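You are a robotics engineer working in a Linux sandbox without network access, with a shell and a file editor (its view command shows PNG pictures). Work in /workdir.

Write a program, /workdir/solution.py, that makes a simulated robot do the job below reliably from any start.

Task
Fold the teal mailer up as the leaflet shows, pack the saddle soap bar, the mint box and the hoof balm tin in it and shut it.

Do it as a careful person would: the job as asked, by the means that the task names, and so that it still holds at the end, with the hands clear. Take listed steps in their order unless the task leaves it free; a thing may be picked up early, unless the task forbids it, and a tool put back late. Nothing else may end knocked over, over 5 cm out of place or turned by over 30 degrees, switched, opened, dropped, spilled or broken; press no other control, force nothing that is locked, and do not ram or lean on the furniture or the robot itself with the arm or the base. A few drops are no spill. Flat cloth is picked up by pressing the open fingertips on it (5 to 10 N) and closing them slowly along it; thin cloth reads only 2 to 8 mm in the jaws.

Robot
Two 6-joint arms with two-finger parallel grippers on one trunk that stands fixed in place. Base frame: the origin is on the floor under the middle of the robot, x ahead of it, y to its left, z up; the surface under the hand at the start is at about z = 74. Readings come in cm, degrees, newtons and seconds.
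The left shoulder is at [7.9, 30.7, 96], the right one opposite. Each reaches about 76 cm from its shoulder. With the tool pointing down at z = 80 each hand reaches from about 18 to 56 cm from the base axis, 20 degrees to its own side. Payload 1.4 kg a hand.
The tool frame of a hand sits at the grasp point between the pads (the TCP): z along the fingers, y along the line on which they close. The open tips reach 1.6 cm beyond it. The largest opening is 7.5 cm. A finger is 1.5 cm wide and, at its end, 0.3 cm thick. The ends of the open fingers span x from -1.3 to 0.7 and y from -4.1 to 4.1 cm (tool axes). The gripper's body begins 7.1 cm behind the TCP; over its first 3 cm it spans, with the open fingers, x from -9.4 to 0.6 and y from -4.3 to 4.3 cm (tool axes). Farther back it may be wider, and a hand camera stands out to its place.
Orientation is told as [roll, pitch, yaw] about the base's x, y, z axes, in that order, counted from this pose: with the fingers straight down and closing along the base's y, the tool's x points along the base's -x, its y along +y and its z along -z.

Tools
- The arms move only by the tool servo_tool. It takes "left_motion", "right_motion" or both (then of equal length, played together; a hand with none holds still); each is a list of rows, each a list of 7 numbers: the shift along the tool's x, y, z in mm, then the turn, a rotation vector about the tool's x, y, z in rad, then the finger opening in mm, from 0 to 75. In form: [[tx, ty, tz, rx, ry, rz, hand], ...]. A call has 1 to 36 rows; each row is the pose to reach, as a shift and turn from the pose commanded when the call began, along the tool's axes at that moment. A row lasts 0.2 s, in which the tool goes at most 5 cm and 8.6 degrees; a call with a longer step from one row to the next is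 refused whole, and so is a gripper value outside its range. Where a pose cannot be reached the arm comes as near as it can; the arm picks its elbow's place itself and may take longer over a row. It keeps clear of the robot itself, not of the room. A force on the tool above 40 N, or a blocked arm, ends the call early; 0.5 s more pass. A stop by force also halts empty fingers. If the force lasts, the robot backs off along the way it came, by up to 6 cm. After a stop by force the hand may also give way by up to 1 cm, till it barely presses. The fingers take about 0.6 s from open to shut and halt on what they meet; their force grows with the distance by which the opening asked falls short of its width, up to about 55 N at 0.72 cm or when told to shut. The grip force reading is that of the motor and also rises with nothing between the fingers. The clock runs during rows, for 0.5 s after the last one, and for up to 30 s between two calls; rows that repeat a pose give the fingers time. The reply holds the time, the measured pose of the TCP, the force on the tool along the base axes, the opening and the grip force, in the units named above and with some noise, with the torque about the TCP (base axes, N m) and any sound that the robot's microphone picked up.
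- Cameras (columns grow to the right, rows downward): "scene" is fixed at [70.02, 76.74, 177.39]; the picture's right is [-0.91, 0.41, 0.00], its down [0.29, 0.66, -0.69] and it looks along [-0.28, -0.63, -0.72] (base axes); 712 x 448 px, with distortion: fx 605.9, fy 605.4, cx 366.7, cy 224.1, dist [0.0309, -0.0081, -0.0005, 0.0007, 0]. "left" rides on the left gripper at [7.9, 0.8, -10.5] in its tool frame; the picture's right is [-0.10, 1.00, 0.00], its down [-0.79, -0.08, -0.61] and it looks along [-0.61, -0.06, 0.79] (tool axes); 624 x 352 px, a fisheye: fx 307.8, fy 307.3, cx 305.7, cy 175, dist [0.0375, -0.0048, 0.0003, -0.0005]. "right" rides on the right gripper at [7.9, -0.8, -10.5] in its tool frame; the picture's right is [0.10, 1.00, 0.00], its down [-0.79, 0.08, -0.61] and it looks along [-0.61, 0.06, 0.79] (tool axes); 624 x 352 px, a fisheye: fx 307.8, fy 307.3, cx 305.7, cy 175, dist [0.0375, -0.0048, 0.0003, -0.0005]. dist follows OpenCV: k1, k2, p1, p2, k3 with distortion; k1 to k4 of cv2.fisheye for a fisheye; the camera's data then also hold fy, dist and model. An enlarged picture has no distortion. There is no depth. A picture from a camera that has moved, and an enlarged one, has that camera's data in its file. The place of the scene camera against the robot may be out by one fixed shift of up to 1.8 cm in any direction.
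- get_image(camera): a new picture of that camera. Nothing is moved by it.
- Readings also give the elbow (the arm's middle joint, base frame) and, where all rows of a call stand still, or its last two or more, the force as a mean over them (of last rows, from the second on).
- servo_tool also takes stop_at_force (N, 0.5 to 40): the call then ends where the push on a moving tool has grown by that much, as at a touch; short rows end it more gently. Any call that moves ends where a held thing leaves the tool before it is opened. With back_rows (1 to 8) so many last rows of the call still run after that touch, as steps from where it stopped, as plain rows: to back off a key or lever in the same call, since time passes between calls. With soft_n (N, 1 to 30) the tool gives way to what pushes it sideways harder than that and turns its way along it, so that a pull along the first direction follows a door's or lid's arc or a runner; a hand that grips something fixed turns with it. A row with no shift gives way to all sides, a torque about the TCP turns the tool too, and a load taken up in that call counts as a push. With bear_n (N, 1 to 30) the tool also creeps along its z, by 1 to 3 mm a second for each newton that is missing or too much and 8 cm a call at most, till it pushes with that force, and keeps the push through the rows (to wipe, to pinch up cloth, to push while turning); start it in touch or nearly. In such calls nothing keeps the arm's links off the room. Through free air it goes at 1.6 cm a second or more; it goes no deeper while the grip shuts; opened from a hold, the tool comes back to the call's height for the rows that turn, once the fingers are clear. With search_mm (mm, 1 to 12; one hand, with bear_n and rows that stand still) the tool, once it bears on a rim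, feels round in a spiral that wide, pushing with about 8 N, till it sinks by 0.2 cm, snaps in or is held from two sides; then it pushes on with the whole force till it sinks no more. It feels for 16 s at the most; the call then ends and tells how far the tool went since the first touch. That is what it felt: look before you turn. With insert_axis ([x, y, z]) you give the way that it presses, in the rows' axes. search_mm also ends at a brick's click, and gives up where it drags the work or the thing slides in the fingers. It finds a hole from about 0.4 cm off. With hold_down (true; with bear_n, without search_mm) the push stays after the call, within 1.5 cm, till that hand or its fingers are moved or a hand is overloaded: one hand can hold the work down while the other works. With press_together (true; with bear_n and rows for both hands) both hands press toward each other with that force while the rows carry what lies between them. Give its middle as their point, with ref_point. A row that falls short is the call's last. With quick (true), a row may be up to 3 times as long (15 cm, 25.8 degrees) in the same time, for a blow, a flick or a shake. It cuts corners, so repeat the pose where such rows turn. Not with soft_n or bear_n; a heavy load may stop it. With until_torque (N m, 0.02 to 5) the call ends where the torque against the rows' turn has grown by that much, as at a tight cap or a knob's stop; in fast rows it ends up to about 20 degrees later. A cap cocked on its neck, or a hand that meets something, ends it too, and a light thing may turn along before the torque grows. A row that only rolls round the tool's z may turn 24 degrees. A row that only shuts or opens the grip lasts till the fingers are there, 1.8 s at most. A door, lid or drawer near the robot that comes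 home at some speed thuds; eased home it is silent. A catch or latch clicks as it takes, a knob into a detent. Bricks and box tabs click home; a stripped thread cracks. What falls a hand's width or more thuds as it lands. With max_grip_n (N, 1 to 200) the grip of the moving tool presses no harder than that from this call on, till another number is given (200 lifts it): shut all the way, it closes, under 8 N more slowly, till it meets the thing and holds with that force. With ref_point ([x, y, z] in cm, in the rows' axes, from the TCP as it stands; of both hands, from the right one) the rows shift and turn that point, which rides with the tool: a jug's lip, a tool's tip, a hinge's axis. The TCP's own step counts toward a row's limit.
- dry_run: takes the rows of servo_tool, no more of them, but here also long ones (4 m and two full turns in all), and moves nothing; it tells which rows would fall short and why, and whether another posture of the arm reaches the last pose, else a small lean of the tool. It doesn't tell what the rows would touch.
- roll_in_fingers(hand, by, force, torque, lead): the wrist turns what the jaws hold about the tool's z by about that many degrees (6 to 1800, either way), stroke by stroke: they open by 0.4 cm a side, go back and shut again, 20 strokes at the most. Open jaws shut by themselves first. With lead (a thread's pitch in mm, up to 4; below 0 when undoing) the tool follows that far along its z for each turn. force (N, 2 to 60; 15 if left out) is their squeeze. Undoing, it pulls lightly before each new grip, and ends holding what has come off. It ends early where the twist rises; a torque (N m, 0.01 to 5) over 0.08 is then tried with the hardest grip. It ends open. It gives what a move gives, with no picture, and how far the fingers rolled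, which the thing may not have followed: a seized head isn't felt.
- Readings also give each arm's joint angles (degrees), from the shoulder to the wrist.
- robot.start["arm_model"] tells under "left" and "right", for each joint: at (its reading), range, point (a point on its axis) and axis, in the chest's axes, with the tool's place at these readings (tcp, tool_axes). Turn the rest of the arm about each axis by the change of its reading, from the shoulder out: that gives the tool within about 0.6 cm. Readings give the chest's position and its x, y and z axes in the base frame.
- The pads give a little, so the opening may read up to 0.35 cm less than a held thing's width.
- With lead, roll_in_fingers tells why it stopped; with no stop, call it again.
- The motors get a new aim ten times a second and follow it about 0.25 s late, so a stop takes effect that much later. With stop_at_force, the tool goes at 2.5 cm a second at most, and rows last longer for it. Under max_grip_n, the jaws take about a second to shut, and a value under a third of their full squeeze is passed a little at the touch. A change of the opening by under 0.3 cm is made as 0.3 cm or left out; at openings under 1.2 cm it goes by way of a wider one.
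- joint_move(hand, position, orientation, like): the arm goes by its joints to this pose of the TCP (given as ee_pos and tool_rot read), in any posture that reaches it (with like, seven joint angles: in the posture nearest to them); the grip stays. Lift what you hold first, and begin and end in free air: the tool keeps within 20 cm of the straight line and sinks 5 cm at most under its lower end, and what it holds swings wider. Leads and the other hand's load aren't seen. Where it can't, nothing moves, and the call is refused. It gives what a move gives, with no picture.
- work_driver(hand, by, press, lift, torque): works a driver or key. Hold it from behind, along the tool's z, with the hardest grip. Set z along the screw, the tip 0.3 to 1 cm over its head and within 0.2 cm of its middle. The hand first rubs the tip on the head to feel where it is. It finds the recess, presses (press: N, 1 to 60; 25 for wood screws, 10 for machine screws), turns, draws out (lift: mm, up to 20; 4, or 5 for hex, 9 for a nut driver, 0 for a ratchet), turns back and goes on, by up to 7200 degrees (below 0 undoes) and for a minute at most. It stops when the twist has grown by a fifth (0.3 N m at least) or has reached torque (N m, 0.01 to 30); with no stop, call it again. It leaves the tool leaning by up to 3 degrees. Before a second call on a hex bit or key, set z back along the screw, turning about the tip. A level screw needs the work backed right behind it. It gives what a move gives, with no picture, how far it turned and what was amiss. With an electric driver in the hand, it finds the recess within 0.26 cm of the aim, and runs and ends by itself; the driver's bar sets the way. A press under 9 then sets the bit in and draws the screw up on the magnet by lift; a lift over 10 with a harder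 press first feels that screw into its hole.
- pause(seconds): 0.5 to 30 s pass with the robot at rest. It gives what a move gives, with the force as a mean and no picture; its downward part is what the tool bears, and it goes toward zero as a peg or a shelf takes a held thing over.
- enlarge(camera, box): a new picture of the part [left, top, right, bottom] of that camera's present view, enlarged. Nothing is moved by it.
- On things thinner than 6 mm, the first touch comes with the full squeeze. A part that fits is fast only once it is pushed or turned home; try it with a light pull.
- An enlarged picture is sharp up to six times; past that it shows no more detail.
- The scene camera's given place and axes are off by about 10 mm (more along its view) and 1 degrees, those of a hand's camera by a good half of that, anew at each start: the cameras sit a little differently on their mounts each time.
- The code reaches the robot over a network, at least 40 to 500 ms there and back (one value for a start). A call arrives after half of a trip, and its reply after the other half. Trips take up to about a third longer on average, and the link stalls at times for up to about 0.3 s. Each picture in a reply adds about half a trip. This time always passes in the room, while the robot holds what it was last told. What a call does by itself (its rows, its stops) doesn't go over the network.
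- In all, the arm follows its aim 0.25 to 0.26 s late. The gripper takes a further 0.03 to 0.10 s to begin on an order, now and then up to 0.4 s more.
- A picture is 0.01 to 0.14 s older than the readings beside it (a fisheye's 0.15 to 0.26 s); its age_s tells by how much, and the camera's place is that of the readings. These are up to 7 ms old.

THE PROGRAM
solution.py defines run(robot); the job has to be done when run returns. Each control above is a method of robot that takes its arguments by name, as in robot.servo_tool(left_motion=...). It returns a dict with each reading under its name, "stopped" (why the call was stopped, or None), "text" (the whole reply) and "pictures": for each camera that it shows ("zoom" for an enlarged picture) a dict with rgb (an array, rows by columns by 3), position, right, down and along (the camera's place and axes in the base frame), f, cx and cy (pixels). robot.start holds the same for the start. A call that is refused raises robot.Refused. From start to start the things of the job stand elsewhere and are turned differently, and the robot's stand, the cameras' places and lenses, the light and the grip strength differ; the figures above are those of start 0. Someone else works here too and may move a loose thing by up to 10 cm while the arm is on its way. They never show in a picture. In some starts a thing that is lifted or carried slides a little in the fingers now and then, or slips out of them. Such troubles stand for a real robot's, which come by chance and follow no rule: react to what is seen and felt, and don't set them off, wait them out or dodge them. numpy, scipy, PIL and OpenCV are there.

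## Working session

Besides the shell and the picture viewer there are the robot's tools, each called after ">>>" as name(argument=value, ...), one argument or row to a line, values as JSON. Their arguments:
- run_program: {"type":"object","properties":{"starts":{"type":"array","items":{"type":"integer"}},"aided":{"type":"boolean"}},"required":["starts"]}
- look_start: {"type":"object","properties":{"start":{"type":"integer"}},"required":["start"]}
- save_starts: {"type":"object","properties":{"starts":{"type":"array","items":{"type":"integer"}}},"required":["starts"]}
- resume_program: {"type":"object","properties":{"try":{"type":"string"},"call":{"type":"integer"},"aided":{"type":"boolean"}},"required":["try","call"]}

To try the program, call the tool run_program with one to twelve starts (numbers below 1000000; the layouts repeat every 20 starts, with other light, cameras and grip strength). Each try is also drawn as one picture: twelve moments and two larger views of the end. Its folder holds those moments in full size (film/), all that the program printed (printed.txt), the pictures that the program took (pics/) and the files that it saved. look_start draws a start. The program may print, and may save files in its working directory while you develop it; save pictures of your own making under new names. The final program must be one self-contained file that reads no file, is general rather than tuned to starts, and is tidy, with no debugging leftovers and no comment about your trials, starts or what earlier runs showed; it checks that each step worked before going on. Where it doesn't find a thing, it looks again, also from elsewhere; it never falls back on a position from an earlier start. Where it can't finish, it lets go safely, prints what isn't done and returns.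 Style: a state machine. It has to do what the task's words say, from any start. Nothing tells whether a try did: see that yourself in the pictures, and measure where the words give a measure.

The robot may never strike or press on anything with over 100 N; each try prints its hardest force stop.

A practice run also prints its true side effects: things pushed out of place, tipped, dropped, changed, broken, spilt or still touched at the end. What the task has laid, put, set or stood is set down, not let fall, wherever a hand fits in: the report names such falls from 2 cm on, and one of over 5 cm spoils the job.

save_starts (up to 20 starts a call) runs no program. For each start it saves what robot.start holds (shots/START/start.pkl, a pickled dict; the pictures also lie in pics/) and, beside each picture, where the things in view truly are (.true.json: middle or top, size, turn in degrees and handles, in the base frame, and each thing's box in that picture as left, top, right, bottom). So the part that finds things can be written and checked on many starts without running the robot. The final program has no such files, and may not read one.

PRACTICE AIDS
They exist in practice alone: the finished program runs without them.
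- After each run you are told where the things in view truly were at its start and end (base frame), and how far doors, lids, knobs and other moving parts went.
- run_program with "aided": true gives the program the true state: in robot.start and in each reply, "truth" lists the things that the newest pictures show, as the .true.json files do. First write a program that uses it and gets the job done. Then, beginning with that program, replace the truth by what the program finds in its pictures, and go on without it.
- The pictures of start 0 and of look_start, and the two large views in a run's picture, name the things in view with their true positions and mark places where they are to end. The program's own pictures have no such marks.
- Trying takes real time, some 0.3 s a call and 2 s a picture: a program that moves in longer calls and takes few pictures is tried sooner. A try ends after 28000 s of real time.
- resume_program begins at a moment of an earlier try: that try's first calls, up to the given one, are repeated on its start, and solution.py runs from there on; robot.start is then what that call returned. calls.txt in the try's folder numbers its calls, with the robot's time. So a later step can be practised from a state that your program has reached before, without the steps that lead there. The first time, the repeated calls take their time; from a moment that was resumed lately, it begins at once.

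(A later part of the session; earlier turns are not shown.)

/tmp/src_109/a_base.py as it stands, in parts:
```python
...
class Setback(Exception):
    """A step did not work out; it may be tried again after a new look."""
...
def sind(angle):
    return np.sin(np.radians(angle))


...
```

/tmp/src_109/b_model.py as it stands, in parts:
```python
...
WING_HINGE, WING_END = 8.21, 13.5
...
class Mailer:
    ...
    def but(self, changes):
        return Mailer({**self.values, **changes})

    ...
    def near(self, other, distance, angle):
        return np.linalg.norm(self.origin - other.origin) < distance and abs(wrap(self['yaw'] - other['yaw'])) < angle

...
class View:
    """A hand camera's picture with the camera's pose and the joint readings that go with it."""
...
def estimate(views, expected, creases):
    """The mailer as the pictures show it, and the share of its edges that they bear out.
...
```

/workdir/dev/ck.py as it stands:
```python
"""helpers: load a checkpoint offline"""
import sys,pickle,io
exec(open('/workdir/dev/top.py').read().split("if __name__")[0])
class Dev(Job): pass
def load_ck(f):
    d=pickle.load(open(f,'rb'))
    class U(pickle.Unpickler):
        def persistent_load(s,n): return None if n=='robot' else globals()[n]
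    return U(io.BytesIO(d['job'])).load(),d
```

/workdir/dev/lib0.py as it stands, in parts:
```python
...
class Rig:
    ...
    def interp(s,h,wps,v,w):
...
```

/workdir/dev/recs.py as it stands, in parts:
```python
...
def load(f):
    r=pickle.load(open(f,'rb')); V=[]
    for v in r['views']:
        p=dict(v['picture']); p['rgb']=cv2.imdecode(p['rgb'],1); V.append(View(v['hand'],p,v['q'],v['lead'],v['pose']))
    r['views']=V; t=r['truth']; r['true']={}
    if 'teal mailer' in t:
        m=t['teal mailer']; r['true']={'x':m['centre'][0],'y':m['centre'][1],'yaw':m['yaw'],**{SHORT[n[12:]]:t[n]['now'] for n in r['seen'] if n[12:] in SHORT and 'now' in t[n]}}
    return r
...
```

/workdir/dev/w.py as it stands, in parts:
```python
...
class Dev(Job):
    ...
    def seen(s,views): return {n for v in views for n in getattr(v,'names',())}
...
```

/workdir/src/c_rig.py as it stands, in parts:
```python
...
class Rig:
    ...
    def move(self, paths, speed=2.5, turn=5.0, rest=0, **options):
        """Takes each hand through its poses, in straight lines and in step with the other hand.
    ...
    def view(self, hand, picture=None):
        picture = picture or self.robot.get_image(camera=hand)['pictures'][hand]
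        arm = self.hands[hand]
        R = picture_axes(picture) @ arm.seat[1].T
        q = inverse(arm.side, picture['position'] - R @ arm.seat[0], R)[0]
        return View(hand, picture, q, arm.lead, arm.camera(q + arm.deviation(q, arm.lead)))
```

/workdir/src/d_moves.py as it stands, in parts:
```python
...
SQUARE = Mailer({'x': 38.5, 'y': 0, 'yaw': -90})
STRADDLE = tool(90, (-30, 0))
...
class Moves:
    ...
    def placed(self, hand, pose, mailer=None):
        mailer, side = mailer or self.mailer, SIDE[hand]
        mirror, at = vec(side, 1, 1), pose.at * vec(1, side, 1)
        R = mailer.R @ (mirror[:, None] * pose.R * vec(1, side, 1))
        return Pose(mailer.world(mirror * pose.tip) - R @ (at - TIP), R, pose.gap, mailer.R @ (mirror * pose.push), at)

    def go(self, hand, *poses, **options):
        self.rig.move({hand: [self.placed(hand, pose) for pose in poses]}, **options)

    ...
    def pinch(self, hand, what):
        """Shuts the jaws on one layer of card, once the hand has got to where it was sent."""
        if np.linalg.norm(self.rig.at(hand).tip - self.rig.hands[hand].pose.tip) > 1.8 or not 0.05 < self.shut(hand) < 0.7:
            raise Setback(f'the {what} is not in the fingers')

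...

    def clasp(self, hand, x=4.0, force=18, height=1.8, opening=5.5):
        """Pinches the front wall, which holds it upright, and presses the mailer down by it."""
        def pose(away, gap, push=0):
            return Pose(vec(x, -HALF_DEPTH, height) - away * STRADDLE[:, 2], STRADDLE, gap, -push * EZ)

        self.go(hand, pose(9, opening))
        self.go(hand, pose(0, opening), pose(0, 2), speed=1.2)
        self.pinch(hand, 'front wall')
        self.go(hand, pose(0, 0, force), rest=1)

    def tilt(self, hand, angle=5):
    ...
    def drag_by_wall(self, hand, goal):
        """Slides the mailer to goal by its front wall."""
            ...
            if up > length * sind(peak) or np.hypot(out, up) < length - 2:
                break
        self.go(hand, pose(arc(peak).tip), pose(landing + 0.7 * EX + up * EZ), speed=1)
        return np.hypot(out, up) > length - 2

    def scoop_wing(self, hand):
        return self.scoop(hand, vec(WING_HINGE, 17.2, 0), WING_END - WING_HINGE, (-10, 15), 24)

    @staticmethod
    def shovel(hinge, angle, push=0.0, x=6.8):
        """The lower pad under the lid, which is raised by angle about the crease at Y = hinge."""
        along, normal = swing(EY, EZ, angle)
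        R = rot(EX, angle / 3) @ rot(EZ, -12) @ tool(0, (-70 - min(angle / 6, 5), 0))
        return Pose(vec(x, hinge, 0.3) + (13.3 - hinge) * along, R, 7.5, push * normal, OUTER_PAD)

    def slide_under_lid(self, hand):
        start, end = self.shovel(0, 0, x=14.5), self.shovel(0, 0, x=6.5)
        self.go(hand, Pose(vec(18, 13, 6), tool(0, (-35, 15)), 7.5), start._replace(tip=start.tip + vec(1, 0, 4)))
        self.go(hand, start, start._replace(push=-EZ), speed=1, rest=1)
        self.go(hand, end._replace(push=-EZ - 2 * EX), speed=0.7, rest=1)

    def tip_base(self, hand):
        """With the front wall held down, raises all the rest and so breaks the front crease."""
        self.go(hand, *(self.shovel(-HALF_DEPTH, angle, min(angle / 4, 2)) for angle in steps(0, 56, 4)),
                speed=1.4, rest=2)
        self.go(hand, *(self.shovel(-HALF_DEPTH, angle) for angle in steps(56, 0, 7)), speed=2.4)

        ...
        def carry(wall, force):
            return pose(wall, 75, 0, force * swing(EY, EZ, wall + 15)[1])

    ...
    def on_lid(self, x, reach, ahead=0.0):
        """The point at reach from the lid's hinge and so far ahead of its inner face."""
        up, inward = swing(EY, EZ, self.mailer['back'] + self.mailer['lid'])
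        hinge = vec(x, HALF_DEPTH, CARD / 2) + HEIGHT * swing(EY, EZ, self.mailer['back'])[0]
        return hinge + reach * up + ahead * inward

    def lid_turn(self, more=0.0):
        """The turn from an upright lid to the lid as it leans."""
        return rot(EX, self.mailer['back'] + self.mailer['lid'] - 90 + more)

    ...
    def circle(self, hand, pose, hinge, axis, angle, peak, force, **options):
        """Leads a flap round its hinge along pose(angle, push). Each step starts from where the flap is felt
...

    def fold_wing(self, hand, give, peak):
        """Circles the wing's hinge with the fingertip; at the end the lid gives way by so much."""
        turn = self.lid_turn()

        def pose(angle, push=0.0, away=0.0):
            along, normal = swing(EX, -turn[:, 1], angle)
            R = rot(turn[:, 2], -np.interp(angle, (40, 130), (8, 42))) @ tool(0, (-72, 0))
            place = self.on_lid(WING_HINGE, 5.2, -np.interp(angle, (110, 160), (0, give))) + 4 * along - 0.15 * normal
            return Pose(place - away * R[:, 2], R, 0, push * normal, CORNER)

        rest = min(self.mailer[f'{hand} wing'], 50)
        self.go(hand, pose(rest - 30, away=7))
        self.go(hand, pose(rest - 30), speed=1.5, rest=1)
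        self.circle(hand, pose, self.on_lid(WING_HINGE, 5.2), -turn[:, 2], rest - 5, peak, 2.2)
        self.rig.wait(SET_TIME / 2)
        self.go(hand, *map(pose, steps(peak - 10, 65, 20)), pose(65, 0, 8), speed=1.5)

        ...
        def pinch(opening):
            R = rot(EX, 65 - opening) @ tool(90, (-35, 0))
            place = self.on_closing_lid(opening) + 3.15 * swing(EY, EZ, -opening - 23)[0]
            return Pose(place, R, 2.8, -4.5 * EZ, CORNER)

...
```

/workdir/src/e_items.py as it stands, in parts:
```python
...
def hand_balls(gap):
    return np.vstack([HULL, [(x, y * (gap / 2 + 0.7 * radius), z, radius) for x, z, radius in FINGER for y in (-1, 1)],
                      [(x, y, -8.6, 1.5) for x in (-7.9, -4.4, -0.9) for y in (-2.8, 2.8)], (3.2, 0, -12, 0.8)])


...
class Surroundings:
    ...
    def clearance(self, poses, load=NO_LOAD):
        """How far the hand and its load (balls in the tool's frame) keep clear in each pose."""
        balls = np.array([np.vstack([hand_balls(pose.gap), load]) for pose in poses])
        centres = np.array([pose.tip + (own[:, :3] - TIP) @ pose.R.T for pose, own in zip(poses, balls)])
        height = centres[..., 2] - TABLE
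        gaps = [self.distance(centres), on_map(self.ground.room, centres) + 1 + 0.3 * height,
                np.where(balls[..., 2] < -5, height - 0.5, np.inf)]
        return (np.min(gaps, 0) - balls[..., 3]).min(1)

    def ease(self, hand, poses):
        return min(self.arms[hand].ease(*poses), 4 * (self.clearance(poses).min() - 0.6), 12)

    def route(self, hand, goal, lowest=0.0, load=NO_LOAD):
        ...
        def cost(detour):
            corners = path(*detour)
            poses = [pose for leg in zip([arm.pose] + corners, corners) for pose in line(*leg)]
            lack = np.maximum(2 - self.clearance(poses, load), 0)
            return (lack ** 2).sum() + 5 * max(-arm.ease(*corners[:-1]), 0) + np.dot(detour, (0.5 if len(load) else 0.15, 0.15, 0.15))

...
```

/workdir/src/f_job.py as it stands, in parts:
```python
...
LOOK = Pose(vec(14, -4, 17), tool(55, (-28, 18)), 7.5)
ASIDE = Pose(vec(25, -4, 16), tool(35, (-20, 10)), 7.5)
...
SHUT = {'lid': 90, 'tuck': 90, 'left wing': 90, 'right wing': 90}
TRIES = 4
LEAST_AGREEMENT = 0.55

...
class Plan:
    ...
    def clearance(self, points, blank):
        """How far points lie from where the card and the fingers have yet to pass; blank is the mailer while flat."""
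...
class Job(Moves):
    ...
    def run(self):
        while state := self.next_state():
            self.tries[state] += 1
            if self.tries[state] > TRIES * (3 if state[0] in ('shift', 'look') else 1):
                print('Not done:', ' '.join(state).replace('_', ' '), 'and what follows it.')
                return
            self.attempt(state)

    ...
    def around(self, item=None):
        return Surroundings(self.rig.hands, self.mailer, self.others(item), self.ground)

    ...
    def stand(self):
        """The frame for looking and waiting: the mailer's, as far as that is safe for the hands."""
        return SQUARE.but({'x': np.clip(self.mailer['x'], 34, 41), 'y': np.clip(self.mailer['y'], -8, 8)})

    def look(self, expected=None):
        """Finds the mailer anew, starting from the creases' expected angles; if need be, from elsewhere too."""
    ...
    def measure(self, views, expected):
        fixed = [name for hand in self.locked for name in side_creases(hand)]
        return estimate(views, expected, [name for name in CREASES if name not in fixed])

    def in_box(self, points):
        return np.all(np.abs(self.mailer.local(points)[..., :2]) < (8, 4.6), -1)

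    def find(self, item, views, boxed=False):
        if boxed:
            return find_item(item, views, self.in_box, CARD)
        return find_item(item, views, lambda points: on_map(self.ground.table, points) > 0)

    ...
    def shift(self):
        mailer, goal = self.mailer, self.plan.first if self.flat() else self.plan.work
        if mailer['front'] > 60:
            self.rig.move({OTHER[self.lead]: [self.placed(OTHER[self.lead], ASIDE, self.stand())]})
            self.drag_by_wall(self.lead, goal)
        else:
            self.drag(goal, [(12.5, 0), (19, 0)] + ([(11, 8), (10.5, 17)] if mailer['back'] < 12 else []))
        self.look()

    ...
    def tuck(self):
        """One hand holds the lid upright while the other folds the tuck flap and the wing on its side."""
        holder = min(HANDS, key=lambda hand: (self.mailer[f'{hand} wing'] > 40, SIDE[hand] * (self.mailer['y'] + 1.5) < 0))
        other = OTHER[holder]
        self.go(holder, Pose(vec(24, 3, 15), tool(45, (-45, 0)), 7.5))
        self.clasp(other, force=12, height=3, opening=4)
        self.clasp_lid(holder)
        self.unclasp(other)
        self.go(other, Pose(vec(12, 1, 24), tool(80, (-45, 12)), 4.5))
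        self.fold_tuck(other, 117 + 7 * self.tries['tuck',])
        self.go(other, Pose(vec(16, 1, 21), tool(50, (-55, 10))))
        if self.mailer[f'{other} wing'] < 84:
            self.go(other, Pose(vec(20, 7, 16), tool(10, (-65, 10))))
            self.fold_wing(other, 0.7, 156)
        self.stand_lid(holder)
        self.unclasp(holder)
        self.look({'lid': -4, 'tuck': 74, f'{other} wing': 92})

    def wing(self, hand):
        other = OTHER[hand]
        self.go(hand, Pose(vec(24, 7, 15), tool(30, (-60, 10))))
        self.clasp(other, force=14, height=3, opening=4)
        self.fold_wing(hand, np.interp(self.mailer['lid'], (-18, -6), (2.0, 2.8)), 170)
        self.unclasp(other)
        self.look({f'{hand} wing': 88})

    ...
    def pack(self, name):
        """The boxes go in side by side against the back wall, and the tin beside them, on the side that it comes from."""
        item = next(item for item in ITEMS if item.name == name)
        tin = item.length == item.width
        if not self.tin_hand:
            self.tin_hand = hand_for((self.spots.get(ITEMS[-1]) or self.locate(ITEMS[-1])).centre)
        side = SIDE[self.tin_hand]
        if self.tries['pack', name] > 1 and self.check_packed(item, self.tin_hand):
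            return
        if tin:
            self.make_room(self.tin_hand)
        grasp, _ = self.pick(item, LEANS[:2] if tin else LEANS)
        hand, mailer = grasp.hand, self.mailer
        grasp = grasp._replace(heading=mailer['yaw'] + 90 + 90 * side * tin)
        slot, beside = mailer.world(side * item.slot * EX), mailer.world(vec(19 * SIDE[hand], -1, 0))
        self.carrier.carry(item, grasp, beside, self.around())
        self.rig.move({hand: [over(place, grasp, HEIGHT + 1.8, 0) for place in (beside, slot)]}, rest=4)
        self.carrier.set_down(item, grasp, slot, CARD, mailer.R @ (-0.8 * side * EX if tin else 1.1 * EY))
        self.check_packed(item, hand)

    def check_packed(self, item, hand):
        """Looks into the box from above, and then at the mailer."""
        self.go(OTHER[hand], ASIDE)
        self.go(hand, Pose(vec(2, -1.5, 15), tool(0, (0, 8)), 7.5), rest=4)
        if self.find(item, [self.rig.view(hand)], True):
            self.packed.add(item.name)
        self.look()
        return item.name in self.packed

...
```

```bash
cd /workdir; python3 - <<'E'
import re
p='/workdir/src/e_items.py'; s=open(p).read()
s=s.replace("""        balls = np.array([np.vstack([hand_balls(pose.gap), load]) for pose in poses])
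""","""        held = 2 * load[:, 1].max(initial=0)
        balls = np.array([np.vstack([hand_balls(max(pose.gap, held)), load]) for pose in poses])
""")
s=s.replace("lack = np.maximum(2 - self.clearance(poses, load), 0)\n            return (lack","lack = np.maximum(2.7 - self.clearance(poses, load), 0)\n            return (lack")
open(p,'w').write(s)
p='/workdir/src/f_job.py'; s=open(p).read()
s=s.replace("""            self.rig.move({OTHER[self.lead]: [self.placed(OTHER[self.lead], ASIDE, self.stand())]})
            self.drag_by_wall(self.lead, goal)
""","""            hand = max((self.lead, OTHER[self.lead]), key=lambda hand: min(12, self.rig.hands[hand].ease(
                *(self.placed(hand, self.astride_front(4, away), place) for place in (mailer, goal) for away in (0, 9)))))
            self.rig.move({OTHER[hand]: [self.placed(OTHER[hand], ASIDE, self.stand())]})
            self.drag_by_wall(hand, goal)
""")
s=s.replace("""        self.carrier.carry(item, grasp, beside, self.around())
""","""        self.carrier.carry(item, grasp, beside, self.around())
        self.check_in_place(OTHER[hand])
""")
s=s.replace("""        if self.find(item, [self.rig.view(hand)], True):
            self.packed.add(item.name)
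        self.look()
        return""","""        view = self.rig.view(hand)
        self.look()
        if self.find(item, [view], True):
            self.packed.add(item.name)
        return""")
s=s.replace("""    def in_box(self, points):
""","""    def check_in_place(self, hand):
        \"\"\"Makes sure, with this hand's camera, that the mailer still stands where it was last seen.\"\"\"
        mailer, agreement = self.measure([self.rig.view(hand)], self.mailer)
        if agreement < LEAST_AGREEMENT - 0.2 or not mailer.near(self.mailer, 1.8, 8):
            raise Setback('the mailer has moved')

    def in_box(self, points):
""")
open(p,'w').write(s)
p='/workdir/src/d_moves.py'; s=open(p).read()
s=s.replace("""    def clasp(self, hand, x=4.0, force=18, height=1.8, opening=5.5):
        \"\"\"Pinches the front wall, which holds it upright, and presses the mailer down by it.\"\"\"
        def pose(away, gap, push=0):
            return Pose(vec(x, -HALF_DEPTH, height) - away * STRADDLE[:, 2], STRADDLE, gap, -push * EZ)

        self.go(hand, pose(9, opening))
        self.go(hand, pose(0, opening), pose(0, 2), speed=1.2)
        self.pinch(hand, 'front wall')
        self.go(hand, pose(0, 0, force), rest=1)
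""","""    @staticmethod
    def astride_front(gap, away=0.0, height=3.0, push=0.0):
        return Pose(vec(4, -HALF_DEPTH, height) - away * STRADDLE[:, 2], STRADDLE, gap, -push * EZ)

    def clasp(self, hand, force=18, height=1.8, opening=5.5):
        \"\"\"Pinches the front wall, which holds it upright, and presses the mailer down by it.\"\"\"
        self.go(hand, self.astride_front(opening, 9, height))
        self.go(hand, self.astride_front(opening, 0, height), self.astride_front(2, 0, height), speed=1.2)
        self.pinch(hand, 'front wall')
        self.go(hand, self.astride_front(0, 0, height, force), rest=1)
""")
open(p,'w').write(s)
E
grep -n "clasp(" src/*.py | grep -v "def \|unclasp"; python3 dev/late.py 110; for s in 26 27 39; do echo == $s; awk '/ wing (left|right)$/{f=1} / close$/{f=0} f' runs/110_start$s/log.txt | cut -c1-150 | sed 's/front=.*lid=/lid=/; s/l[fb]e=90 //g; s/r[fb]e=90 //g; s/[lr][oti]=90 //g'; done
```

```text
src/d_moves.py:128:        self.clasp(hand, force=2, height=3, opening=4)
src/f_job.py:336:        self.clasp(other)
src/f_job.py:347:        self.clasp(other)
src/f_job.py:374:        self.clasp(other, force=12, height=3, opening=4)
src/f_job.py:390:        self.clasp(other, force=14, height=3, opening=4)
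20 tu t77/76 l100/100 r6/6 | wir t77 l102/100 r93/92 | sql t76 l92/89 r93/92 | cl t105 l90/89 r90/92
21 tu t80/80 l97/96 r8/7 | wir t82/80 l97/96 r90/88 | sql t81/80 l91/90 r90/88 | cl t95 l90/90 r90/89
22 tu t80/79 l94/93 r4/4 | wir t80/78 l94/93 r92/91 | cl t91 l90/93 r90/91
25 tu t77/76 l97/97 r7/6 | wir t86/76 l99/97 r83/82 | wir t89/76 l98/97 r100/97 | sql t86 l93/92 r100/97 | sqr t86 l93/92 r92/90 | cl t105 l90/92 r90/90
26 tu t79/79 l84/83 r6/7 | wil t80 l97/96 r6/7 | wir t80/79 l96/95 r21/22 | wir t80 l97/95 r54/53 | wir t80 l97/95 r101/99 | sql t80 l91/90 r100/99 | sqr t80 l91/90 r92/91 | cl t105 l90/90 r90/91
27 tu t80/79 l100/99 r6/7 | wir t80 l102/99 r67/68 | wir t80 l101/99 r100/99 | sql t80 l94/93 r100/99 | sqr t80 l94/93 r91/89 | cl t105 l90/93 r90/89
29 tu t73/73 l96/95 r6/6 | wir t74 l97/95 r90/89 | sql t74 l91/90 r91/89 | cl t101 l90/90 r90/89
31 tu t76/76 l91/91 r6/6 | wir t76/75 l93/91 r85/84 | wir t77/75 l92/91 r103/102 | sqr t77/75 l92/90 r92/90 | cl t105 l90/90 r90/90
32 tu t75/74 l91/91 r8/7 | wir t76/74 l92/91 r89/88 | cl t105 l90/91 r90/89
37 tu t82/81 l97/98 r6/6 | wir t91 l98/98 r91/89 | sql t90 l92/92 r91/89 | cl t105 l90/92 r90/89
38 tu t84/82 l101/99 r6/7 | wir t84/82 l101/99 r94/93 | sql t84 l91/90 r94/93 | cl t104 l90/90 r90/93 | pr t110 l90/90 r90/93
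39 tu t75/75 l78/78 r4/6 | wil t77/75 l97/97 r5/6 | wir t77/75 l97/96 r18/20 | wir t77/75 l98/96 r94/93 | sql t77/75 l88/87 r94/93 | cl t105 l90/89 r90/93
== 26
396 t925 wing left
    402 fold_wing l tip=[18.7  3.9 13.7] e=[-0.  -0.1 -0.2] dR=[-0.  1. -0.] g=0.00
        M(39.8,-1.1,74.1,-94) lw=83 lid=-7 rw=7
    406 fold_wing l tip=[12.1  4.6 11.5] e=[-0.  -0.3 -0.2] dR=[-1.  0. -0.] g=0.00
        M(39.8,-1.1,74.1,-94) lw=83
    410 circle l tip=[ 9.1  1.3 11.7] e=[-0.5 -0.9 -0.2] dR=[-2. -1. -2.] g=0.00
        M(39.8,-1.1,74.1,-94) lw=83
    414 circle l tip=[ 7.1  2.4 11.8] e=[-0.  -0.2 -0.1] dR=[-1.  0. -1.] g=0.00
        M(39.8,-1.1,74.1,-94) lw=109
    418 circle l tip=[ 5.7  5.7 11.8] e=[0.2 0.4 0.1] dR=[0. 0. 1.] g=0.00
        M(39.8,-1.1,74.1,-94) lw=137 lid=-26 tuck=79
    422 circle l tip=[ 5.   8.3 11.2] e=[ 0.3  0.1 -0.2] dR=[-0.  0.  1.] g=0.00
        M(39.9,-1.1,74.1,-94) lw=163 lid=-39 tuck=79
    427 fold_wing l tip=[17.7  0.8 14.5] e=[ 0.2  0.5 -0.1] dR=[1. 1. 1.] g=0.00
        M(39.9,-1.1,74.1,-94) lw=96 lid=-16
  saw a0.79 M(40.5,-1.1,-95) lid=-16 tuck=80 lfe=95 lw=97 lo=92 rw=6 | [ 0.17 -0.0
434 t971 shift
  saw a0.74 M(39.0,-0.5,-91) lid=-15 tuck=81 lfe=95 lw=97 lo=92 rw=7 | [ 0.11 -0.0
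444 t993 wing right
    450 fold_wing r tip=[18.5  7.7 13.4] e=[ 0.1 -0.3 -0. ] dR=[ 1. -1.  1.] g=0.00
        M(38.8,-0.5,74.1,-91) rw=7 lw=96 lid=-15
    454 fold_wing r tip=[11.6  8.6 11.1] e=[-0.3 -0.3  0.2] dR=[-0.  0.  0.] g=0.00
        M(38.8,-0.5,74.1,-91) rw=7 lw=96
    458 circle r tip=[11.5  5.  11.9] e=[-0.3 -0.4 -0.1] dR=[-1.  0.  0.] g=0.00
        M(38.8,-0.5,74.2,-91) rw=15 lw=96
    462 circle r tip=[10.2  4.2 12.6] e=[0.1 0.5 0.2] dR=[ 1. -0. -0.] g=0.00
        M(38.8,-0.5,74.2,-91) rw=27 lw=96
    466 circle r tip=[ 9.1  4.7 13.2] e=[0.7 1.4 0.7] dR=[ 3. -1. -2.] g=0.00
        M(38.8,-0.5,74.1,-91) rw=30 lw=96 lid=6 tuck=79
    470 circle r tip=[ 8.4  5.2 13.2] e=[1.  1.7 0.7] dR=[ 3. -1. -3.] g=0.00
        M(39.0,-0.3,74.1,-89) rw=39 lid=5 lw=97 tuck=79
    474 circle r tip=[ 7.2  6.8 13.3] e=[1.  2.  1.2] dR=[ 4. -0. -4.] g=0.00
        M(39.3,0.0,74.2,-87) rw=46 lid=5 tuck=79 lw=96
    478 circle r tip=[ 5.3 10.2 12. ] e=[0.6 1.6 0.9] dR=[ 3. -0. -3.] g=0.00
        M(39.3,0.0,74.1,-88) rw=33 lid=4 tuck=79 lw=96
    483 fold_wing r tip=[17.2  2.1 15.6] e=[-0.1  0.5  0.2] dR=[ 1. -0. -0.] g=0.00
        M(39.0,-0.2,74.1,-90) rw=22 lw=95 lid=-6
  saw a0.76 M(39.6,-0.2,-90) lid=-9 tuck=80 lfe=95 lw=96 lo=92 rw=21 | [ 0.14 -0.0
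490 t1043 wing right
    496 fold_wing r tip=[19.   5.8 13.7] e=[ 0.2 -0.1 -0.1] dR=[ 1. -1.  0.] g=0.00
        M(39.5,-0.3,74.1,-90) rw=22 lw=95 lid=-7
    500 fold_wing r tip=[12.3  6.7 11.6] e=[ 0.  -0.1  0.1] dR=[-0. -0.  0.] g=0.00
        M(39.5,-0.3,74.1,-90) rw=22 lw=95
    504 circle r tip=[11.1  2.9 12.1] e=[-0.1 -0.4  0.2] dR=[-1.  1.  0.] g=0.00
        M(39.5,-0.3,74.1,-90) rw=43 lw=95
    508 circle r tip=[ 9.1  1.7 12.1] e=[-0.1 -0.4  0.1] dR=[-1.  0.  1.] g=0.00
        M(39.5,-0.3,74.1,-90) rw=84
    512 circle r tip=[ 7.1  1.9 12. ] e=[-0.  -0.5  0. ] dR=[-1.  0.  1.] g=0.00
        M(39.5,-0.3,74.1,-90) rw=94
    516 circle r tip=[ 5.5  4.8 12.2] e=[-0.2 -0.1  0.5] dR=[1. 1. 1.] g=0.00
        M(39.5,-0.3,74.1,-90) rw=106 lid=-43
    520 circle r tip=[ 4.8  7.6 11.7] e=[ 0.  -0.1  0.3] dR=[0. 1. 0.] g=0.00
        M(39.5,-0.3,74.1,-90) rw=115 lid=-64 tuck=78
    525 fold_wing r tip=[17.5  0.5 14.8] e=[0.1 0.3 0.1] dR=[ 0. -0. -0.] g=0.00
        M(39.5,-0.3,74.1,-90) rw=53 lw=95
  saw a0.74 M(40.1,-0.2,-90) lid=-30 tuck=80 lfe=95 lw=97 lo=92 rw=54 | [ 0.13 -0.
532 t1091 wing right
    538 fold_wing r tip=[18.7  6.5 14.1] e=[ 0.1 -0.1 -0.1] dR=[ 1. -0. -0.] g=0.00
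        M(39.9,-0.3,74.1,-90) rw=53 lw=95
    542 fold_wing r tip=[12.2  7.2 11.5] e=[ 0.1 -0.1 -0.1] dR=[0. 0. 0.] g=0.00
        M(39.9,-0.3,74.1,-90) rw=53
    546 circle r tip=[ 9.1  4.6 13.1] e=[-0.5 -0.5  0.3] dR=[-1.  1.  2.] g=0.00
        M(39.9,-0.3,74.1,-90) rw=84 lid=-26
    550 circle r tip=[ 7.   5.1 12.9] e=[-0.1 -0.   0.1] dR=[-0.  1.  0.] g=0.00
        M(39.9,-0.3,74.1,-90) rw=116 lid=-27 tuck=78
    554 circle r tip=[ 5.5  7.7 11.8] e=[0.1 0.3 0.3] dR=[ 0.  0. -0.] g=0.00
        M(39.9,-0.3,74.1,-90) rw=142 lid=-44 tuck=78
    558 circle r tip=[ 4.9  9.5 10.3] e=[ 0.2  0.  -0.1] dR=[-0. -0. -1.] g=0.00
        M(39.9,-0.3,74.1,-90) rw=170 lid=-52 tuck=78
    563 fold_wing r tip=[17.2  3.6 16.1] e=[ 0.1  0.2 -0.2] dR=[ 0. -0. -1.] g=0.00
        M(39.9,-0.3,74.1,-90) rw=99 lw=95
  saw a0.75 M(40.5,-0.2,-90) lid=-32 tuck=80 lfe=95 lw=97 lo=92 rw=101 | [ 0.13 -0
570 t1137 square_wing left
  saw a0.75 M(40.5,-0.2,-90) lid=-31 tuck=80 lfe=95 lw=91 lo=92 rw=100 | [ 0.12 -0
579 t1158 square_wing right
  saw a0.76 M(40.5,-0.3,-90) lid=-31 tuck=80 lfe=95 lw=91 lo=92 rw=92 | [ 0.14 -0.
== 27
387 t912 wing right
    393 fold_wing r tip=[18.7  6.7 13.7] e=[ 0.2 -0.1 -0.1] dR=[ 1. -1.  0.] g=0.00
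        M(39.6,-0.5,74.1,-90) rw=7 lw=99 lid=-4
    397 fold_wing r tip=[11.9  7.6 11.6] e=[-0.  -0.1  0.1] dR=[-0. -0.  0.] g=0.00
        M(39.6,-0.5,74.1,-90) rw=7 lw=99
    401 circle r tip=[11.7  3.8 11.6] e=[-0.1 -0.2 -0.1] dR=[-1.  0.  0.] g=0.00
        M(39.6,-0.5,74.2,-90) rw=27 lw=99
    405 circle r tip=[10.1  1.8 11.6] e=[-0.1 -0.6 -0.2] dR=[-1.  0.  1.] g=0.00
        M(39.6,-0.5,74.1,-90) rw=63
    409 circle r tip=[ 8.   1.3 11.4] e=[-0.1 -0.7 -0.4] dR=[-1.  0.  1.] g=0.00
        M(39.6,-0.5,74.1,-90) rw=82
    413 circle r tip=[ 5.9  3.4 12.1] e=[-0.4 -0.4  0.4] dR=[0. 1. 1.] g=0.00
        M(39.6,-0.5,74.1,-90) rw=100 lid=-32
    417 circle r tip=[ 4.7  6.8 12.2] e=[-0.3 -0.1  0.6] dR=[1. 1. 1.] g=0.00
        M(39.6,-0.5,74.1,-90) rw=112 lid=-56 tuck=79
    421 circle r tip=[ 4.5  7.9 11.7] e=[-0.2 -0.2  0.2] dR=[-0.  1.  1.] g=0.00
        M(39.6,-0.5,74.1,-90) rw=116 lid=-66 tuck=78
    426 fold_wing r tip=[17.5  0.6 14.4] e=[ 0.1  0.5 -0. ] dR=[ 1. -1. -1.] g=0.00
        M(39.6,-0.5,74.1,-90) rw=68 lw=99
  saw a0.80 M(39.8,-0.2,-90) lid=-35 tuck=80 lw=102 rw=67 | [ 0.25  0
433 t966 wing right
    439 fold_wing r tip=[18.7  6.8 14.1] e=[ 0.1 -0.1 -0. ] dR=[ 1. -1.  1.] g=0.00
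        M(40.2,-0.5,74.1,-90) rw=67 lw=99
    443 fold_wing r tip=[12.1  7.7 11.7] e=[-0.  -0.   0.3] dR=[0. 0. 0.] g=0.00
        M(40.2,-0.5,74.1,-90) rw=67
    447 circle r tip=[ 8.9  4.9 13.4] e=[-0.7 -0.6  0.5] dR=[-1.  2.  1.] g=0.00
        M(40.2,-0.5,74.1,-90) rw=87 tuck=78
    451 circle r tip=[ 6.9  5.9 12.7] e=[-0.   0.1  0. ] dR=[-0.  0. -0.] g=0.00
        M(40.2,-0.5,74.1,-90) rw=117 lid=-31 tuck=78
    455 circle r tip=[ 5.5  8.2 11.6] e=[0.1 0.3 0.3] dR=[ 0.  0. -0.] g=0.00
        M(40.2,-0.5,74.1,-90) rw=142 lid=-47 tuck=78
    459 circle r tip=[ 4.9  9.8 10.1] e=[0.2 0.  0. ] dR=[-0.  0. -1.] g=0.00
        M(40.2,-0.5,74.1,-90) rw=169 lid=-55 tuck=78
    464 fold_wing r tip=[17.3  4.1 16.2] e=[ 0.2  0.2 -0.2] dR=[ 0. -0. -0.] g=0.00
        M(40.2,-0.5,74.1,-90) rw=99 lw=99
  saw a0.79 M(40.4,-0.2,-89) lid=-34 tuck=80 lw=101 rw=100 | [0.21 0.
471 t1016 square_wing left
  saw a0.76 M(40.4,-0.3,-89) lid=-32 tuck=80 lw=94 rw=100 | [ 0.22 -0
480 t1038 square_wing right
  saw a0.80 M(40.4,-0.3,-89) lid=-33 tuck=80 lw=94 rw=91 | [ 0.21 -0.
== 39
383 t933 wing left
    389 fold_wing l tip=[19.   3.6 13.5] e=[ 0.3 -0.3 -0.4] dR=[-0.  1. -0.] g=0.00
        M(40.0,-0.7,74.1,-89) lw=78 lid=-6 rw=6
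    393 fold_wing l tip=[12.1  4.7 11.6] e=[-0.  -0.2 -0.1] dR=[-0. -0. -0.] g=0.00
        M(40.0,-0.7,74.1,-89) lw=78
    397 circle l tip=[ 9.3  1.3 11.7] e=[-0.4 -1.  -0.2] dR=[-2. -1. -2.] g=0.00
        M(40.0,-0.7,74.1,-89) lw=83
    401 circle l tip=[ 7.1  2.2 11.7] e=[-0.1 -0.2 -0.2] dR=[-1. -0. -0.] g=0.00
        M(40.0,-0.7,74.1,-89) lw=110
    405 circle l tip=[ 5.7  5.7 12.2] e=[0.1 0.5 0.5] dR=[ 1. -1.  1.] g=0.00
        M(40.0,-0.7,74.1,-89) lw=137 lid=-27 tuck=75
    409 circle l tip=[ 4.9  8.3 11.5] e=[0.2 0.1 0. ] dR=[-0. -0.  1.] g=0.00
        M(40.0,-0.7,74.1,-89) lw=164 lid=-38 tuck=75
    414 fold_wing l tip=[17.5  0.7 14.6] e=[0.  0.4 0.1] dR=[1. 1. 0.] g=0.00
        M(40.0,-0.7,74.1,-89) lw=97 lid=-16
  saw a0.75 M(40.5,-0.4,-89) lid=-16 tuck=77 lw=97 rw=5 | [ 0.14 -0.0
421 t982 wing right
    427 fold_wing r tip=[18.5  8.1 13.2] e=[ 0.1 -0.1 -0.2] dR=[ 1. -1.  1.] g=0.00
        M(40.2,-0.7,74.1,-89) rw=6 lw=97 lid=-15
    431 fold_wing r tip=[11.9  9.1 10.8] e=[ 0.1 -0.  -0.1] dR=[-0.  0.  0.] g=0.00
        M(40.2,-0.7,74.1,-89) rw=6 lw=97
    435 circle r tip=[11.7  5.2 11.9] e=[-0.2 -0.4  0. ] dR=[-1.  0.  0.] g=0.00
        M(40.2,-0.7,74.2,-89) rw=13 lw=97
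    439 circle r tip=[10.3  4.3 12.6] e=[0.1 0.4 0.2] dR=[ 1.  0. -0.] g=0.00
        M(40.2,-0.7,74.2,-89) rw=26 lw=97
    443 circle r tip=[ 9.2  4.7 13.2] e=[0.7 1.3 0.6] dR=[ 2. -1. -2.] g=0.00
        M(40.2,-0.7,74.1,-89) rw=28 lw=97 lid=6
    447 circle r tip=[ 8.5  5.1 13.2] e=[1.  1.6 0.7] dR=[ 2. -1. -3.] g=0.00
        M(40.3,-0.6,74.1,-88) rw=37 lid=6 lw=97 tuck=75
    451 circle r tip=[ 7.1  6.6 13.3] e=[0.7 2.  1.1] dR=[ 4. -0. -3.] g=0.00
        M(40.5,-0.5,74.2,-87) rw=41 lid=5 tuck=75 lw=97
    455 circle r tip=[ 5.5 10.4 11.9] e=[0.8 1.8 0.8] dR=[ 3. -0. -3.] g=0.00
        M(40.5,-0.5,74.1,-87) rw=26 lid=4 lw=97 tuck=75
    460 fold_wing r tip=[17.5  2.2 15.5] e=[ 0.2  0.5 -0. ] dR=[ 1. -1. -1.] g=0.00
        M(40.4,-0.6,74.1,-88) rw=20 lw=96 lid=-5
  saw a0.71 M(40.9,-0.2,-88) lid=-9 tuck=77 lw=97 rw=18 | [ 0.17  0.0
467 t1036 shift
  saw a0.67 M(39.1,-0.4,-90) lid=-7 tuck=77 lw=97 rw=22 | [ 0.12 -0.2
477 t1059 wing right
    483 fold_wing r tip=[19.   5.8 13.6] e=[ 0.2 -0.1 -0.2] dR=[ 1. -1.  0.] g=0.00
        M(38.9,-0.5,74.1,-90) rw=20 lw=96 lid=-6
    487 fold_wing r tip=[12.2  6.7 11.7] e=[-0.1 -0.   0.2] dR=[-0. -0.  0.] g=0.00
        M(38.9,-0.5,74.1,-90) rw=20 lw=96
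    491 circle r tip=[10.9  2.8 11.9] e=[-0.3 -0.4 -0. ] dR=[-1.  1.  1.] g=0.00
        M(38.9,-0.5,74.1,-90) rw=41
    495 circle r tip=[ 9.   1.7 11.8] e=[-0.1 -0.3 -0.2] dR=[-1. -0.  0.] g=0.00
        M(38.9,-0.5,74.1,-90) rw=82
    499 circle r tip=[ 6.9  2.5 11.8] e=[-0.1 -0.1 -0.2] dR=[-1. -0.  0.] g=0.00
        M(38.9,-0.5,74.1,-90) rw=110
    503 circle r tip=[ 5.6  6.1 12. ] e=[0.1 0.5 0.4] dR=[ 1.  0. -1.] g=0.00
        M(38.9,-0.5,74.1,-90) rw=138 lid=-29 tuck=75
    507 circle r tip=[ 5.   8.3 11.3] e=[ 0.3  0.2 -0.1] dR=[-0.  0. -1.] g=0.00
        M(38.9,-0.5,74.1,-90) rw=159 lid=-41 tuck=75
    512 fold_wing r tip=[17.5  0.8 14.6] e=[0.  0.5 0. ] dR=[ 1. -1. -1.] g=0.00
        M(38.9,-0.6,74.1,-90) rw=93 lw=96
  saw a0.72 M(39.4,-0.2,-90) lid=-18 tuck=77 lw=98 rw=94 | [ 0.18  0.
519 t1111 square_wing left
  saw a0.74 M(39.4,-0.3,-90) lid=-17 tuck=77 lw=88 rw=94 | [ 0.2  -0.
```

```bash
cd /workdir; for s in 38 37 21 29; do echo == $s; awk '/ close$/{f=1} f' runs/110_start$s/log.txt | cut -c1-150 | sed 's/l[fb]e=90 //g; s/r[fb]e=90 //g; s/[lr][oti]=90 //g; s/dR=\[[^]]*\]//; s/M([^)]*)//' | awk '/^        /{printf " %s\n",$0; next} {printf "%s",$0; if($0!~/^    [0-9]/) print ""}' | sed 's/  */ /g'; done; sed -n '/^# ---.*mailer/,/^def panel_chart/p' src/b_model.py | head -60
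```

```text
== 38
506 t1225 close
 509 take_lid r tip=[-0.2 8.1 21.5] e=[-0.2 0.2 0.2] g=5.99 tuck=82 lid=-15 rw=93 lw=90
 513 take_lid r tip=[ 0.1 7.8 18.2] e=[ 0.1 -0.1 -0.1] g=5.99 tuck=86 lid=-15 rw=93 lw=90
 517 take_lid r tip=[ 0.2 1.4 12.8] e=[ 0.3 0.7 -0.2] g=3.70 tuck=130 lid=16 rw=93 lw=90
 521 take_lid r tip=[ 0.2 1.3 12.7] e=[0.3 0.5 0.1] g=2.86 tuck=142 lid=19 rw=93 lw=90
 525 lower_lid r tip=[ 0.4 -2.8 7.6] e=[ 0.4 -0.6 -0.9] g=2.81 tuck=144 lid=71 rw=93 lw=90
 529 lower_lid r tip=[ 0.2 -3.1 9.2] e=[ 0.3 0.6 -0.1] g=4.89 lid=65 tuck=106 rw=93 lw=90
 533 press_lid r tip=[ 0.3 -3.7 6.9] e=[ 0.4 0.3 -0.4] g=4.83 lid=92 tuck=92 rw=93
 538 let_go r tip=[-0.4 -3.3 12.7] e=[-0.4 0.7 0.4] g=4.86 lid=78 tuck=99 rw=93 lw=90
 saw a0.87 front=89 back=92 lid=78 tuck=104 lw=90 lo=92 rw=90 | [ 0.11 -0.
544 t1282 press
 549 press_lid r tip=[ 0.8 -4.4 6.8] e=[ 0.8 -0.4 -0.5] g=5.08 lid=92 tuck=88 rw=93
 554 let_go r tip=[-0.6 -3. 12.7] e=[-0.5 1. 0.4] g=5.10 lid=91 tuck=88 rw=93 lw=90
 saw a0.89 front=89 back=92 lid=88 tuck=110 lw=90 lo=92 rw=90 | [0.15 0.04
end 560 t1313
== 37
482 t1038 close
 485 take_lid r tip=[-0.3 8.1 21. ] e=[-0.2 0. 0. ] g=6.02 tuck=81 lid=-17 rw=89 lw=92
 489 take_lid r tip=[-0. 7.8 17.8] e=[ 0. -0.3 -0.2] g=6.02 tuck=93 lid=-16 rw=89 lw=92
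 493 take_lid r tip=[ 0.1 1.2 12.8] e=[ 0.2 0.5 -0.2] g=3.71 tuck=129 lid=18 rw=89 lw=92
 ! 497 stopped in row 3 (right hand): the held thing left the tool; the commanded pose is now the measured one ['stopped in row 3 (right hand): the 
 498 take_lid r tip=[ 0.1 1.1 12.6] e=[ 0.2 0.3 -0. ] g=2.75 tuck=140 lid=20 rw=89 lw=92
 502 lower_lid r tip=[ 0.3 -2.9 7.4] e=[ 0.4 -0.8 -1.1] g=2.75 tuck=142 lid=74 rw=89 lw=92
 506 lower_lid r tip=[ 0.3 -3.4 8.8] e=[ 0.3 0.3 -0.5] g=5.12 lid=72 tuck=103 rw=89 lw=92
 510 press_lid r tip=[ 0.4 -3.8 6.8] e=[ 0.5 0.2 -0.5] g=5.12 lid=92 tuck=88 rw=89 lw=92
 515 let_go r tip=[-0.6 -3.3 12.7] e=[-0.6 0.7 0.4] g=5.12 lid=91 tuck=88 rw=89 lw=92
 saw a0.82 front=88 back=92 lid=87 tuck=105 lw=90 rw=90 | [ 0.13 -0.
end 521 t1083
== 21
486 t1072 close
 489 take_lid r tip=[-0.1 8.3 21.5] e=[-0.1 0. 0. ] g=5.99 tuck=80 lid=-17 rw=88 lw=90
 493 take_lid r tip=[ 0.2 8.2 18.1] e=[ 0.3 -0.1 -0.4] g=5.99 tuck=86 lid=-15 rw=88 lw=90
 497 take_lid r tip=[ 0.3 1.6 12.8] e=[ 0.4 0.8 -0.2] g=3.72 tuck=129 lid=15 rw=88 lw=90
 ! 501 stopped in row 3 (right hand): the held thing left the tool; the commanded pose is now the measured one ['stopped in row 3 (right hand): the 
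 502 take_lid r tip=[ 0.3 1.3 12.5] e=[ 0.3 0.5 -0.2] g=2.63 tuck=143 lid=21 rw=88 lw=90
 506 lower_lid r tip=[ 0.4 -2.8 7.4] e=[ 0.5 -0.7 -1.1] g=2.66 tuck=142 lid=75 rw=89 lw=90
 510 lower_lid r tip=[ 0.4 -3.4 8.6] e=[ 0.4 0.3 -0.7] g=5.10 lid=74 tuck=103 rw=89 lw=90
 514 press_lid r tip=[ 0.4 -3.8 6.9] e=[ 0.4 0.2 -0.4] g=5.07 lid=92 tuck=88 rw=89 lw=90
 519 let_go r tip=[-0.5 -3.4 12.6] e=[-0.4 0.6 0.2] g=5.10 lid=91 tuck=88 rw=89 lw=90
 saw a0.80 front=89 back=92 lid=86 tuck=95 lw=90 rw=90 | [ 0.02 -0.2
end 525 t1120
== 29
467 t1034 close
 470 take_lid r tip=[-0.3 8.3 21.9] e=[-0.2 0.1 0.1] g=5.98 tuck=73 lid=-16 rw=89 lw=90
 474 take_lid r tip=[ 0.1 8. 18.4] e=[ 0.1 -0.3 -0.4] g=5.98 tuck=75 lid=-12 rw=89 lw=90
 478 take_lid r tip=[ 0.3 -0.1 12.1] e=[ 0.4 -0.9 -0.9] g=3.60 tuck=109 lid=40 rw=89 lw=90
 482 take_lid r tip=[ 0.2 0.1 12.1] e=[ 0.3 -0.7 -0.6] g=2.75 tuck=125 lid=40 rw=89 lw=90
 486 lower_lid r tip=[ 0.6 -3.1 7.3] e=[ 0.6 -1. -1.3] g=2.69 tuck=114 lid=79 rw=89 lw=90
 490 lower_lid r tip=[ 0.6 -3.4 8.6] e=[ 0.6 0.3 -0.7] g=5.07 tuck=99 lid=78 rw=89 lw=90
 494 press_lid r tip=[ 0.6 -3.8 6.8] e=[ 0.7 0.2 -0.6] g=5.07 lid=92 tuck=88 rw=89 lw=90
 499 let_go r tip=[-0.5 -3.3 12.8] e=[-0.4 0.7 0.5] g=5.07 lid=91 tuck=88 rw=89 lw=90
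 saw a0.83 front=89 back=92 lid=91 tuck=101 lw=90 rw=90 | [ 0.13 -0.
end 505 t1081
# ---------------------------------------------------------------- the mailer

CARD = 0.27
HALF_WIDTH, HALF_DEPTH, HEIGHT = 9.33, 5.15, 6.3
EAR_HINGE, EAR_END = 8.99, 13.58
WING_HINGE, WING_END = 8.21, 13.5
FRONT_END, LID_HINGE, TUCK_HINGE, TUCK_END = 11.39, 11.44, 21.48, 27.12
TOP_HINGE, INNER_HINGE, INNER_END = 15.63, 16.3, 22.23
LID_LENGTH = TUCK_HINGE - LID_HINGE

Panel = namedtuple('Panel', 'parent pivot axis outline')


def mailer_panels():
    """The blank's panels, parents first, with their outlines as they lie flat."""
    panels = {}

    def add(name, parent, pivot, axis, outline):
        panels[name] = Panel(parent, vec(*pivot, CARD / 2), vec(*axis, 0), np.array(outline, float))

    def both(half):
        return half + [(-x, y) for x, y in half[::-1]]

    add('base', None, (0, 0), (1, 0), both([(HALF_WIDTH, -HALF_DEPTH), (HALF_WIDTH, HALF_DEPTH)]))
    add('front', 'base', (0, -HALF_DEPTH), (-1, 0),
        both([(0.3, -10.34), (0.8, -10.6), (1.12, -FRONT_END), (EAR_HINGE, -FRONT_END), (EAR_HINGE, -HALF_DEPTH)]))
    add('back', 'base', (0, HALF_DEPTH), (1, 0), both([(EAR_HINGE, HALF_DEPTH), (EAR_HINGE, LID_HINGE)]))
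    add('lid', 'back', (0, LID_HINGE), (1, 0), both([(WING_HINGE, LID_HINGE), (WING_HINGE, TUCK_HINGE)]))
    add('tuck', 'lid', (0, TUCK_HINGE), (1, 0),
        both([(7.68, TUCK_HINGE), (7.68, 24.9), (7.52, 25.75), (7.0, 26.52), (6.28, 26.98), (5.5, TUCK_END)]))
    ear = [(EAR_HINGE, 5.5), (13.2, 5.5), (EAR_END, 5.88), (EAR_END, 9.62), (11.15, 11.04), (EAR_HINGE, 11.18)]
    flaps = [
        ('front ear', 'front', EAR_HINGE, [(x, -y) for x, y in ear[::-1]]),
        ('back ear', 'back', EAR_HINGE, ear),
        ('wing', 'lid', WING_HINGE, [(WING_HINGE, 11.78), (9.43, 12.02), (10.68, 12.72), (11.78, 13.7),
                                     (12.8, 14.95), (WING_END, 16), (WING_END, 18.8), (WING_HINGE, 20.78)]),
        ('outer', 'base', HALF_WIDTH, [(HALF_WIDTH, -HALF_DEPTH), (9.8, -5.28), (TOP_HINGE, -5.28),
                                       (TOP_HINGE, 5.28), (9.8, 5.28), (HALF_WIDTH, HALF_DEPTH)]),
        ('top', '{} outer', TOP_HINGE, [(TOP_HINGE, -4.86), (INNER_HINGE, -4.83),
                                        (INNER_HINGE, 4.83), (TOP_HINGE, 4.86)]),
        ('inner', '{} top', INNER_HINGE, [(INNER_HINGE, -4.83), (INNER_END, -4.5),
                                          (INNER_END, 4.5), (INNER_HINGE, 4.83)])]
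    for hand, side in SIDE.items():
        for name, parent, hinge, outline in flaps:
            add(f'{hand} {name}', parent.format(hand), (side * hinge, 0), (0, -side),
                [(side * x, y) for x, y in outline[::side]])
    return panels


PANELS = mailer_panels()
NAMES = list(PANELS)
PLACE, CREASES = ['x', 'y', 'yaw'], NAMES[1:]
CHART_SCALE, CHART_HALF = 40, 30


def panel_chart():
```

```bash
cd /workdir; export OMP_NUM_THREADS=1; python3 - <<'E'
p='/workdir/src/d_moves.py'; s=open(p).read()
s=s.replace('''    def fold_wing(self, hand, give, peak):
        """Circles the wing's hinge with the fingertip; at the end the lid gives way by so much."""
        turn = self.lid_turn()
''','''    def fold_wing(self, hand, peak, give, follow=0.0):
        """Circles the wing's hinge with the fingertip. The lid follows forward by so much at first,
        and gives way backward at the end."""
        turn, rest = self.lid_turn(), min(self.mailer[f'{hand} wing'], 50)
''')
s=s.replace('''            place = self.on_lid(WING_HINGE, 5.2, -np.interp(angle, (110, 160), (0, give))) + 4 * along - 0.15 * normal
''','''            hinge = self.on_lid(WING_HINGE, 5.2, np.interp(angle, (rest - 10, rest + 15, 100, 160), (0, follow, follow, -give)))
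            place = hinge + np.interp(angle, (45, 80, 105, 135), (4, 3.4, 3.4, 4)) * along - 0.15 * normal
''')
s=s.replace('''        rest = min(self.mailer[f'{hand} wing'], 50)
        self.go(hand, pose(rest - 30, away=7))''','''        self.go(hand, pose(rest - 30, away=7))''')
s=s.replace("self.circle(hand, pose, self.on_lid(WING_HINGE, 5.2), -turn[:, 2]","self.circle(hand, pose, self.on_lid(WING_HINGE, 5.2, follow), -turn[:, 2]")
s=s.replace("(rest - 10, rest + 15, 100, 160)","(rest - 10, rest + 15, 110, 160)")
open(p,'w').write(s)
p='/workdir/src/f_job.py'; s=open(p).read()
s=s.replace("self.fold_wing(other, 0.7, 156)","self.fold_wing(other, 156, 0.7)")
s=s.replace("""        self.fold_wing(hand, np.interp(self.mailer['lid'], (-18, -6), (2.0, 2.8)), 170)
""","""        lean, unbent = -self.mailer['lid'], self.mailer[f'{hand} wing'] < 40
        self.fold_wing(hand, 170, np.interp(lean, (6, 18), (2.8, 2.0)), 5.2 * sind(max(lean - 6, 0)) * unbent)
""")
s=s.replace("""            if self.tries[state] > TRIES * (3 if state[0] in ('shift', 'look') else 1):""","""            if self.tries[state] > MORE_TRIES.get(state[0], TRIES):""")
s=s.replace("TRIES = 4\n","TRIES, MORE_TRIES = 4, {'shift': 12, 'look': 12, 'wing': 7}\n")
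open(p,'w').write(s)
E
cat > /tmp/t.py <<'E'
exec(open('/workdir/dev/ck.py').read())
import glob,time
def unpack(v):
    p=dict(v['picture']); p['rgb']=cv2.imdecode(p['rgb'],1); return View(v['hand'],p,v['q'],v['lead'],v['pose'])
# one-view check: use single LOOK views as stand-in, true and displaced
for f in ['110_start22/rec_295_look.pkl','110_start22/rec_276_look.pkl','110_start26/'+sorted(glob.glob('/workdir/runs/110_start26/rec_2[5-9]*look*'))[0].split('/')[-1]]:
    d=pickle.load(open('/workdir/runs/'+f,'rb')); m=SQUARE.but(d['mailer'])
    for v in map(unpack,d['views']):
        for ch in ({},{'y':m['y']+6},{'x':m['x']-5,'yaw':m['yaw']-30}):
            t=time.time(); e=m.but(ch); r,a=estimate([v],e,['front','back','lid','tuck','left wing','right wing']); print(f[-16:],v.hand,ch and 'moved',round(a,2),r.near(e,1.8,8),round(time.time()-t,1))
E
python3 /tmp/t.py; sed -n '/^class Mailer/,/def place/p' src/b_model.py
```

```text
rec_295_look.pkl left {} 0.84 True 1.8
rec_295_look.pkl left moved 0.84 False 1.9
rec_295_look.pkl left moved 0.84 False 2.1
rec_295_look.pkl right {} 0.78 True 1.8
rec_295_look.pkl right moved 0.78 False 1.7
rec_295_look.pkl right moved 0.78 False 2.3
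rec_276_look.pkl left {} 0.81 True 2.0
rec_276_look.pkl left moved 0.81 False 2.2
rec_276_look.pkl left moved 0.81 False 2.1
rec_276_look.pkl right {} 0.78 True 1.9
rec_276_look.pkl right moved 0.78 False 2.0
rec_276_look.pkl right moved 0.78 False 2.3
rec_253_look.pkl left {} 0.83 True 2.0
rec_253_look.pkl left moved 0.83 False 2.2
rec_253_look.pkl left moved 0.83 False 2.0
rec_253_look.pkl right {} 0.81 True 1.7
rec_253_look.pkl right moved 0.81 False 1.9
rec_253_look.pkl right moved 0.81 False 2.1
class Mailer:
    """The mailer's place on the table (x, y, yaw) and the angle of each crease."""

    def __init__(self, values):
        self.values = {**dict.fromkeys(CREASES, 0.0), **values}
        self.R, self.origin = rot(EZ, self['yaw']), vec(self['x'], self['y'], TABLE)
        frames = {'base': (self.R, self.origin)}
        for name, fold in zip(CREASES, rotvec([PANELS[name].axis * self[name] for name in CREASES])):
            (R, t), pivot = frames[PANELS[name].parent], PANELS[name].pivot
            frames[name] = R @ fold, t + R @ (pivot - fold @ pivot)
        self.turns, self.shifts = (np.array(part) for part in zip(*frames.values()))

    def __getitem__(self, key):
        return self.values[key]

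    def but(self, changes):
        return Mailer({**self.values, **changes})

    def toward(self, goal, part=1.0):
        """The mailer as it is folded, so far on its way to the goal's place."""
        return self.but({key: self[key] + part * wrap(goal[key] - self[key]) for key in PLACE})

    def near(self, other, distance, angle):
        return np.linalg.norm(self.origin - other.origin) < distance and abs(wrap(self['yaw'] - other['yaw'])) < angle

    def world(self, point):
        return self.origin + np.asarray(point, float) @ self.R.T

    def local(self, point):
        return (point - self.origin) @ self.R

    def place(self, numbers, points):
```

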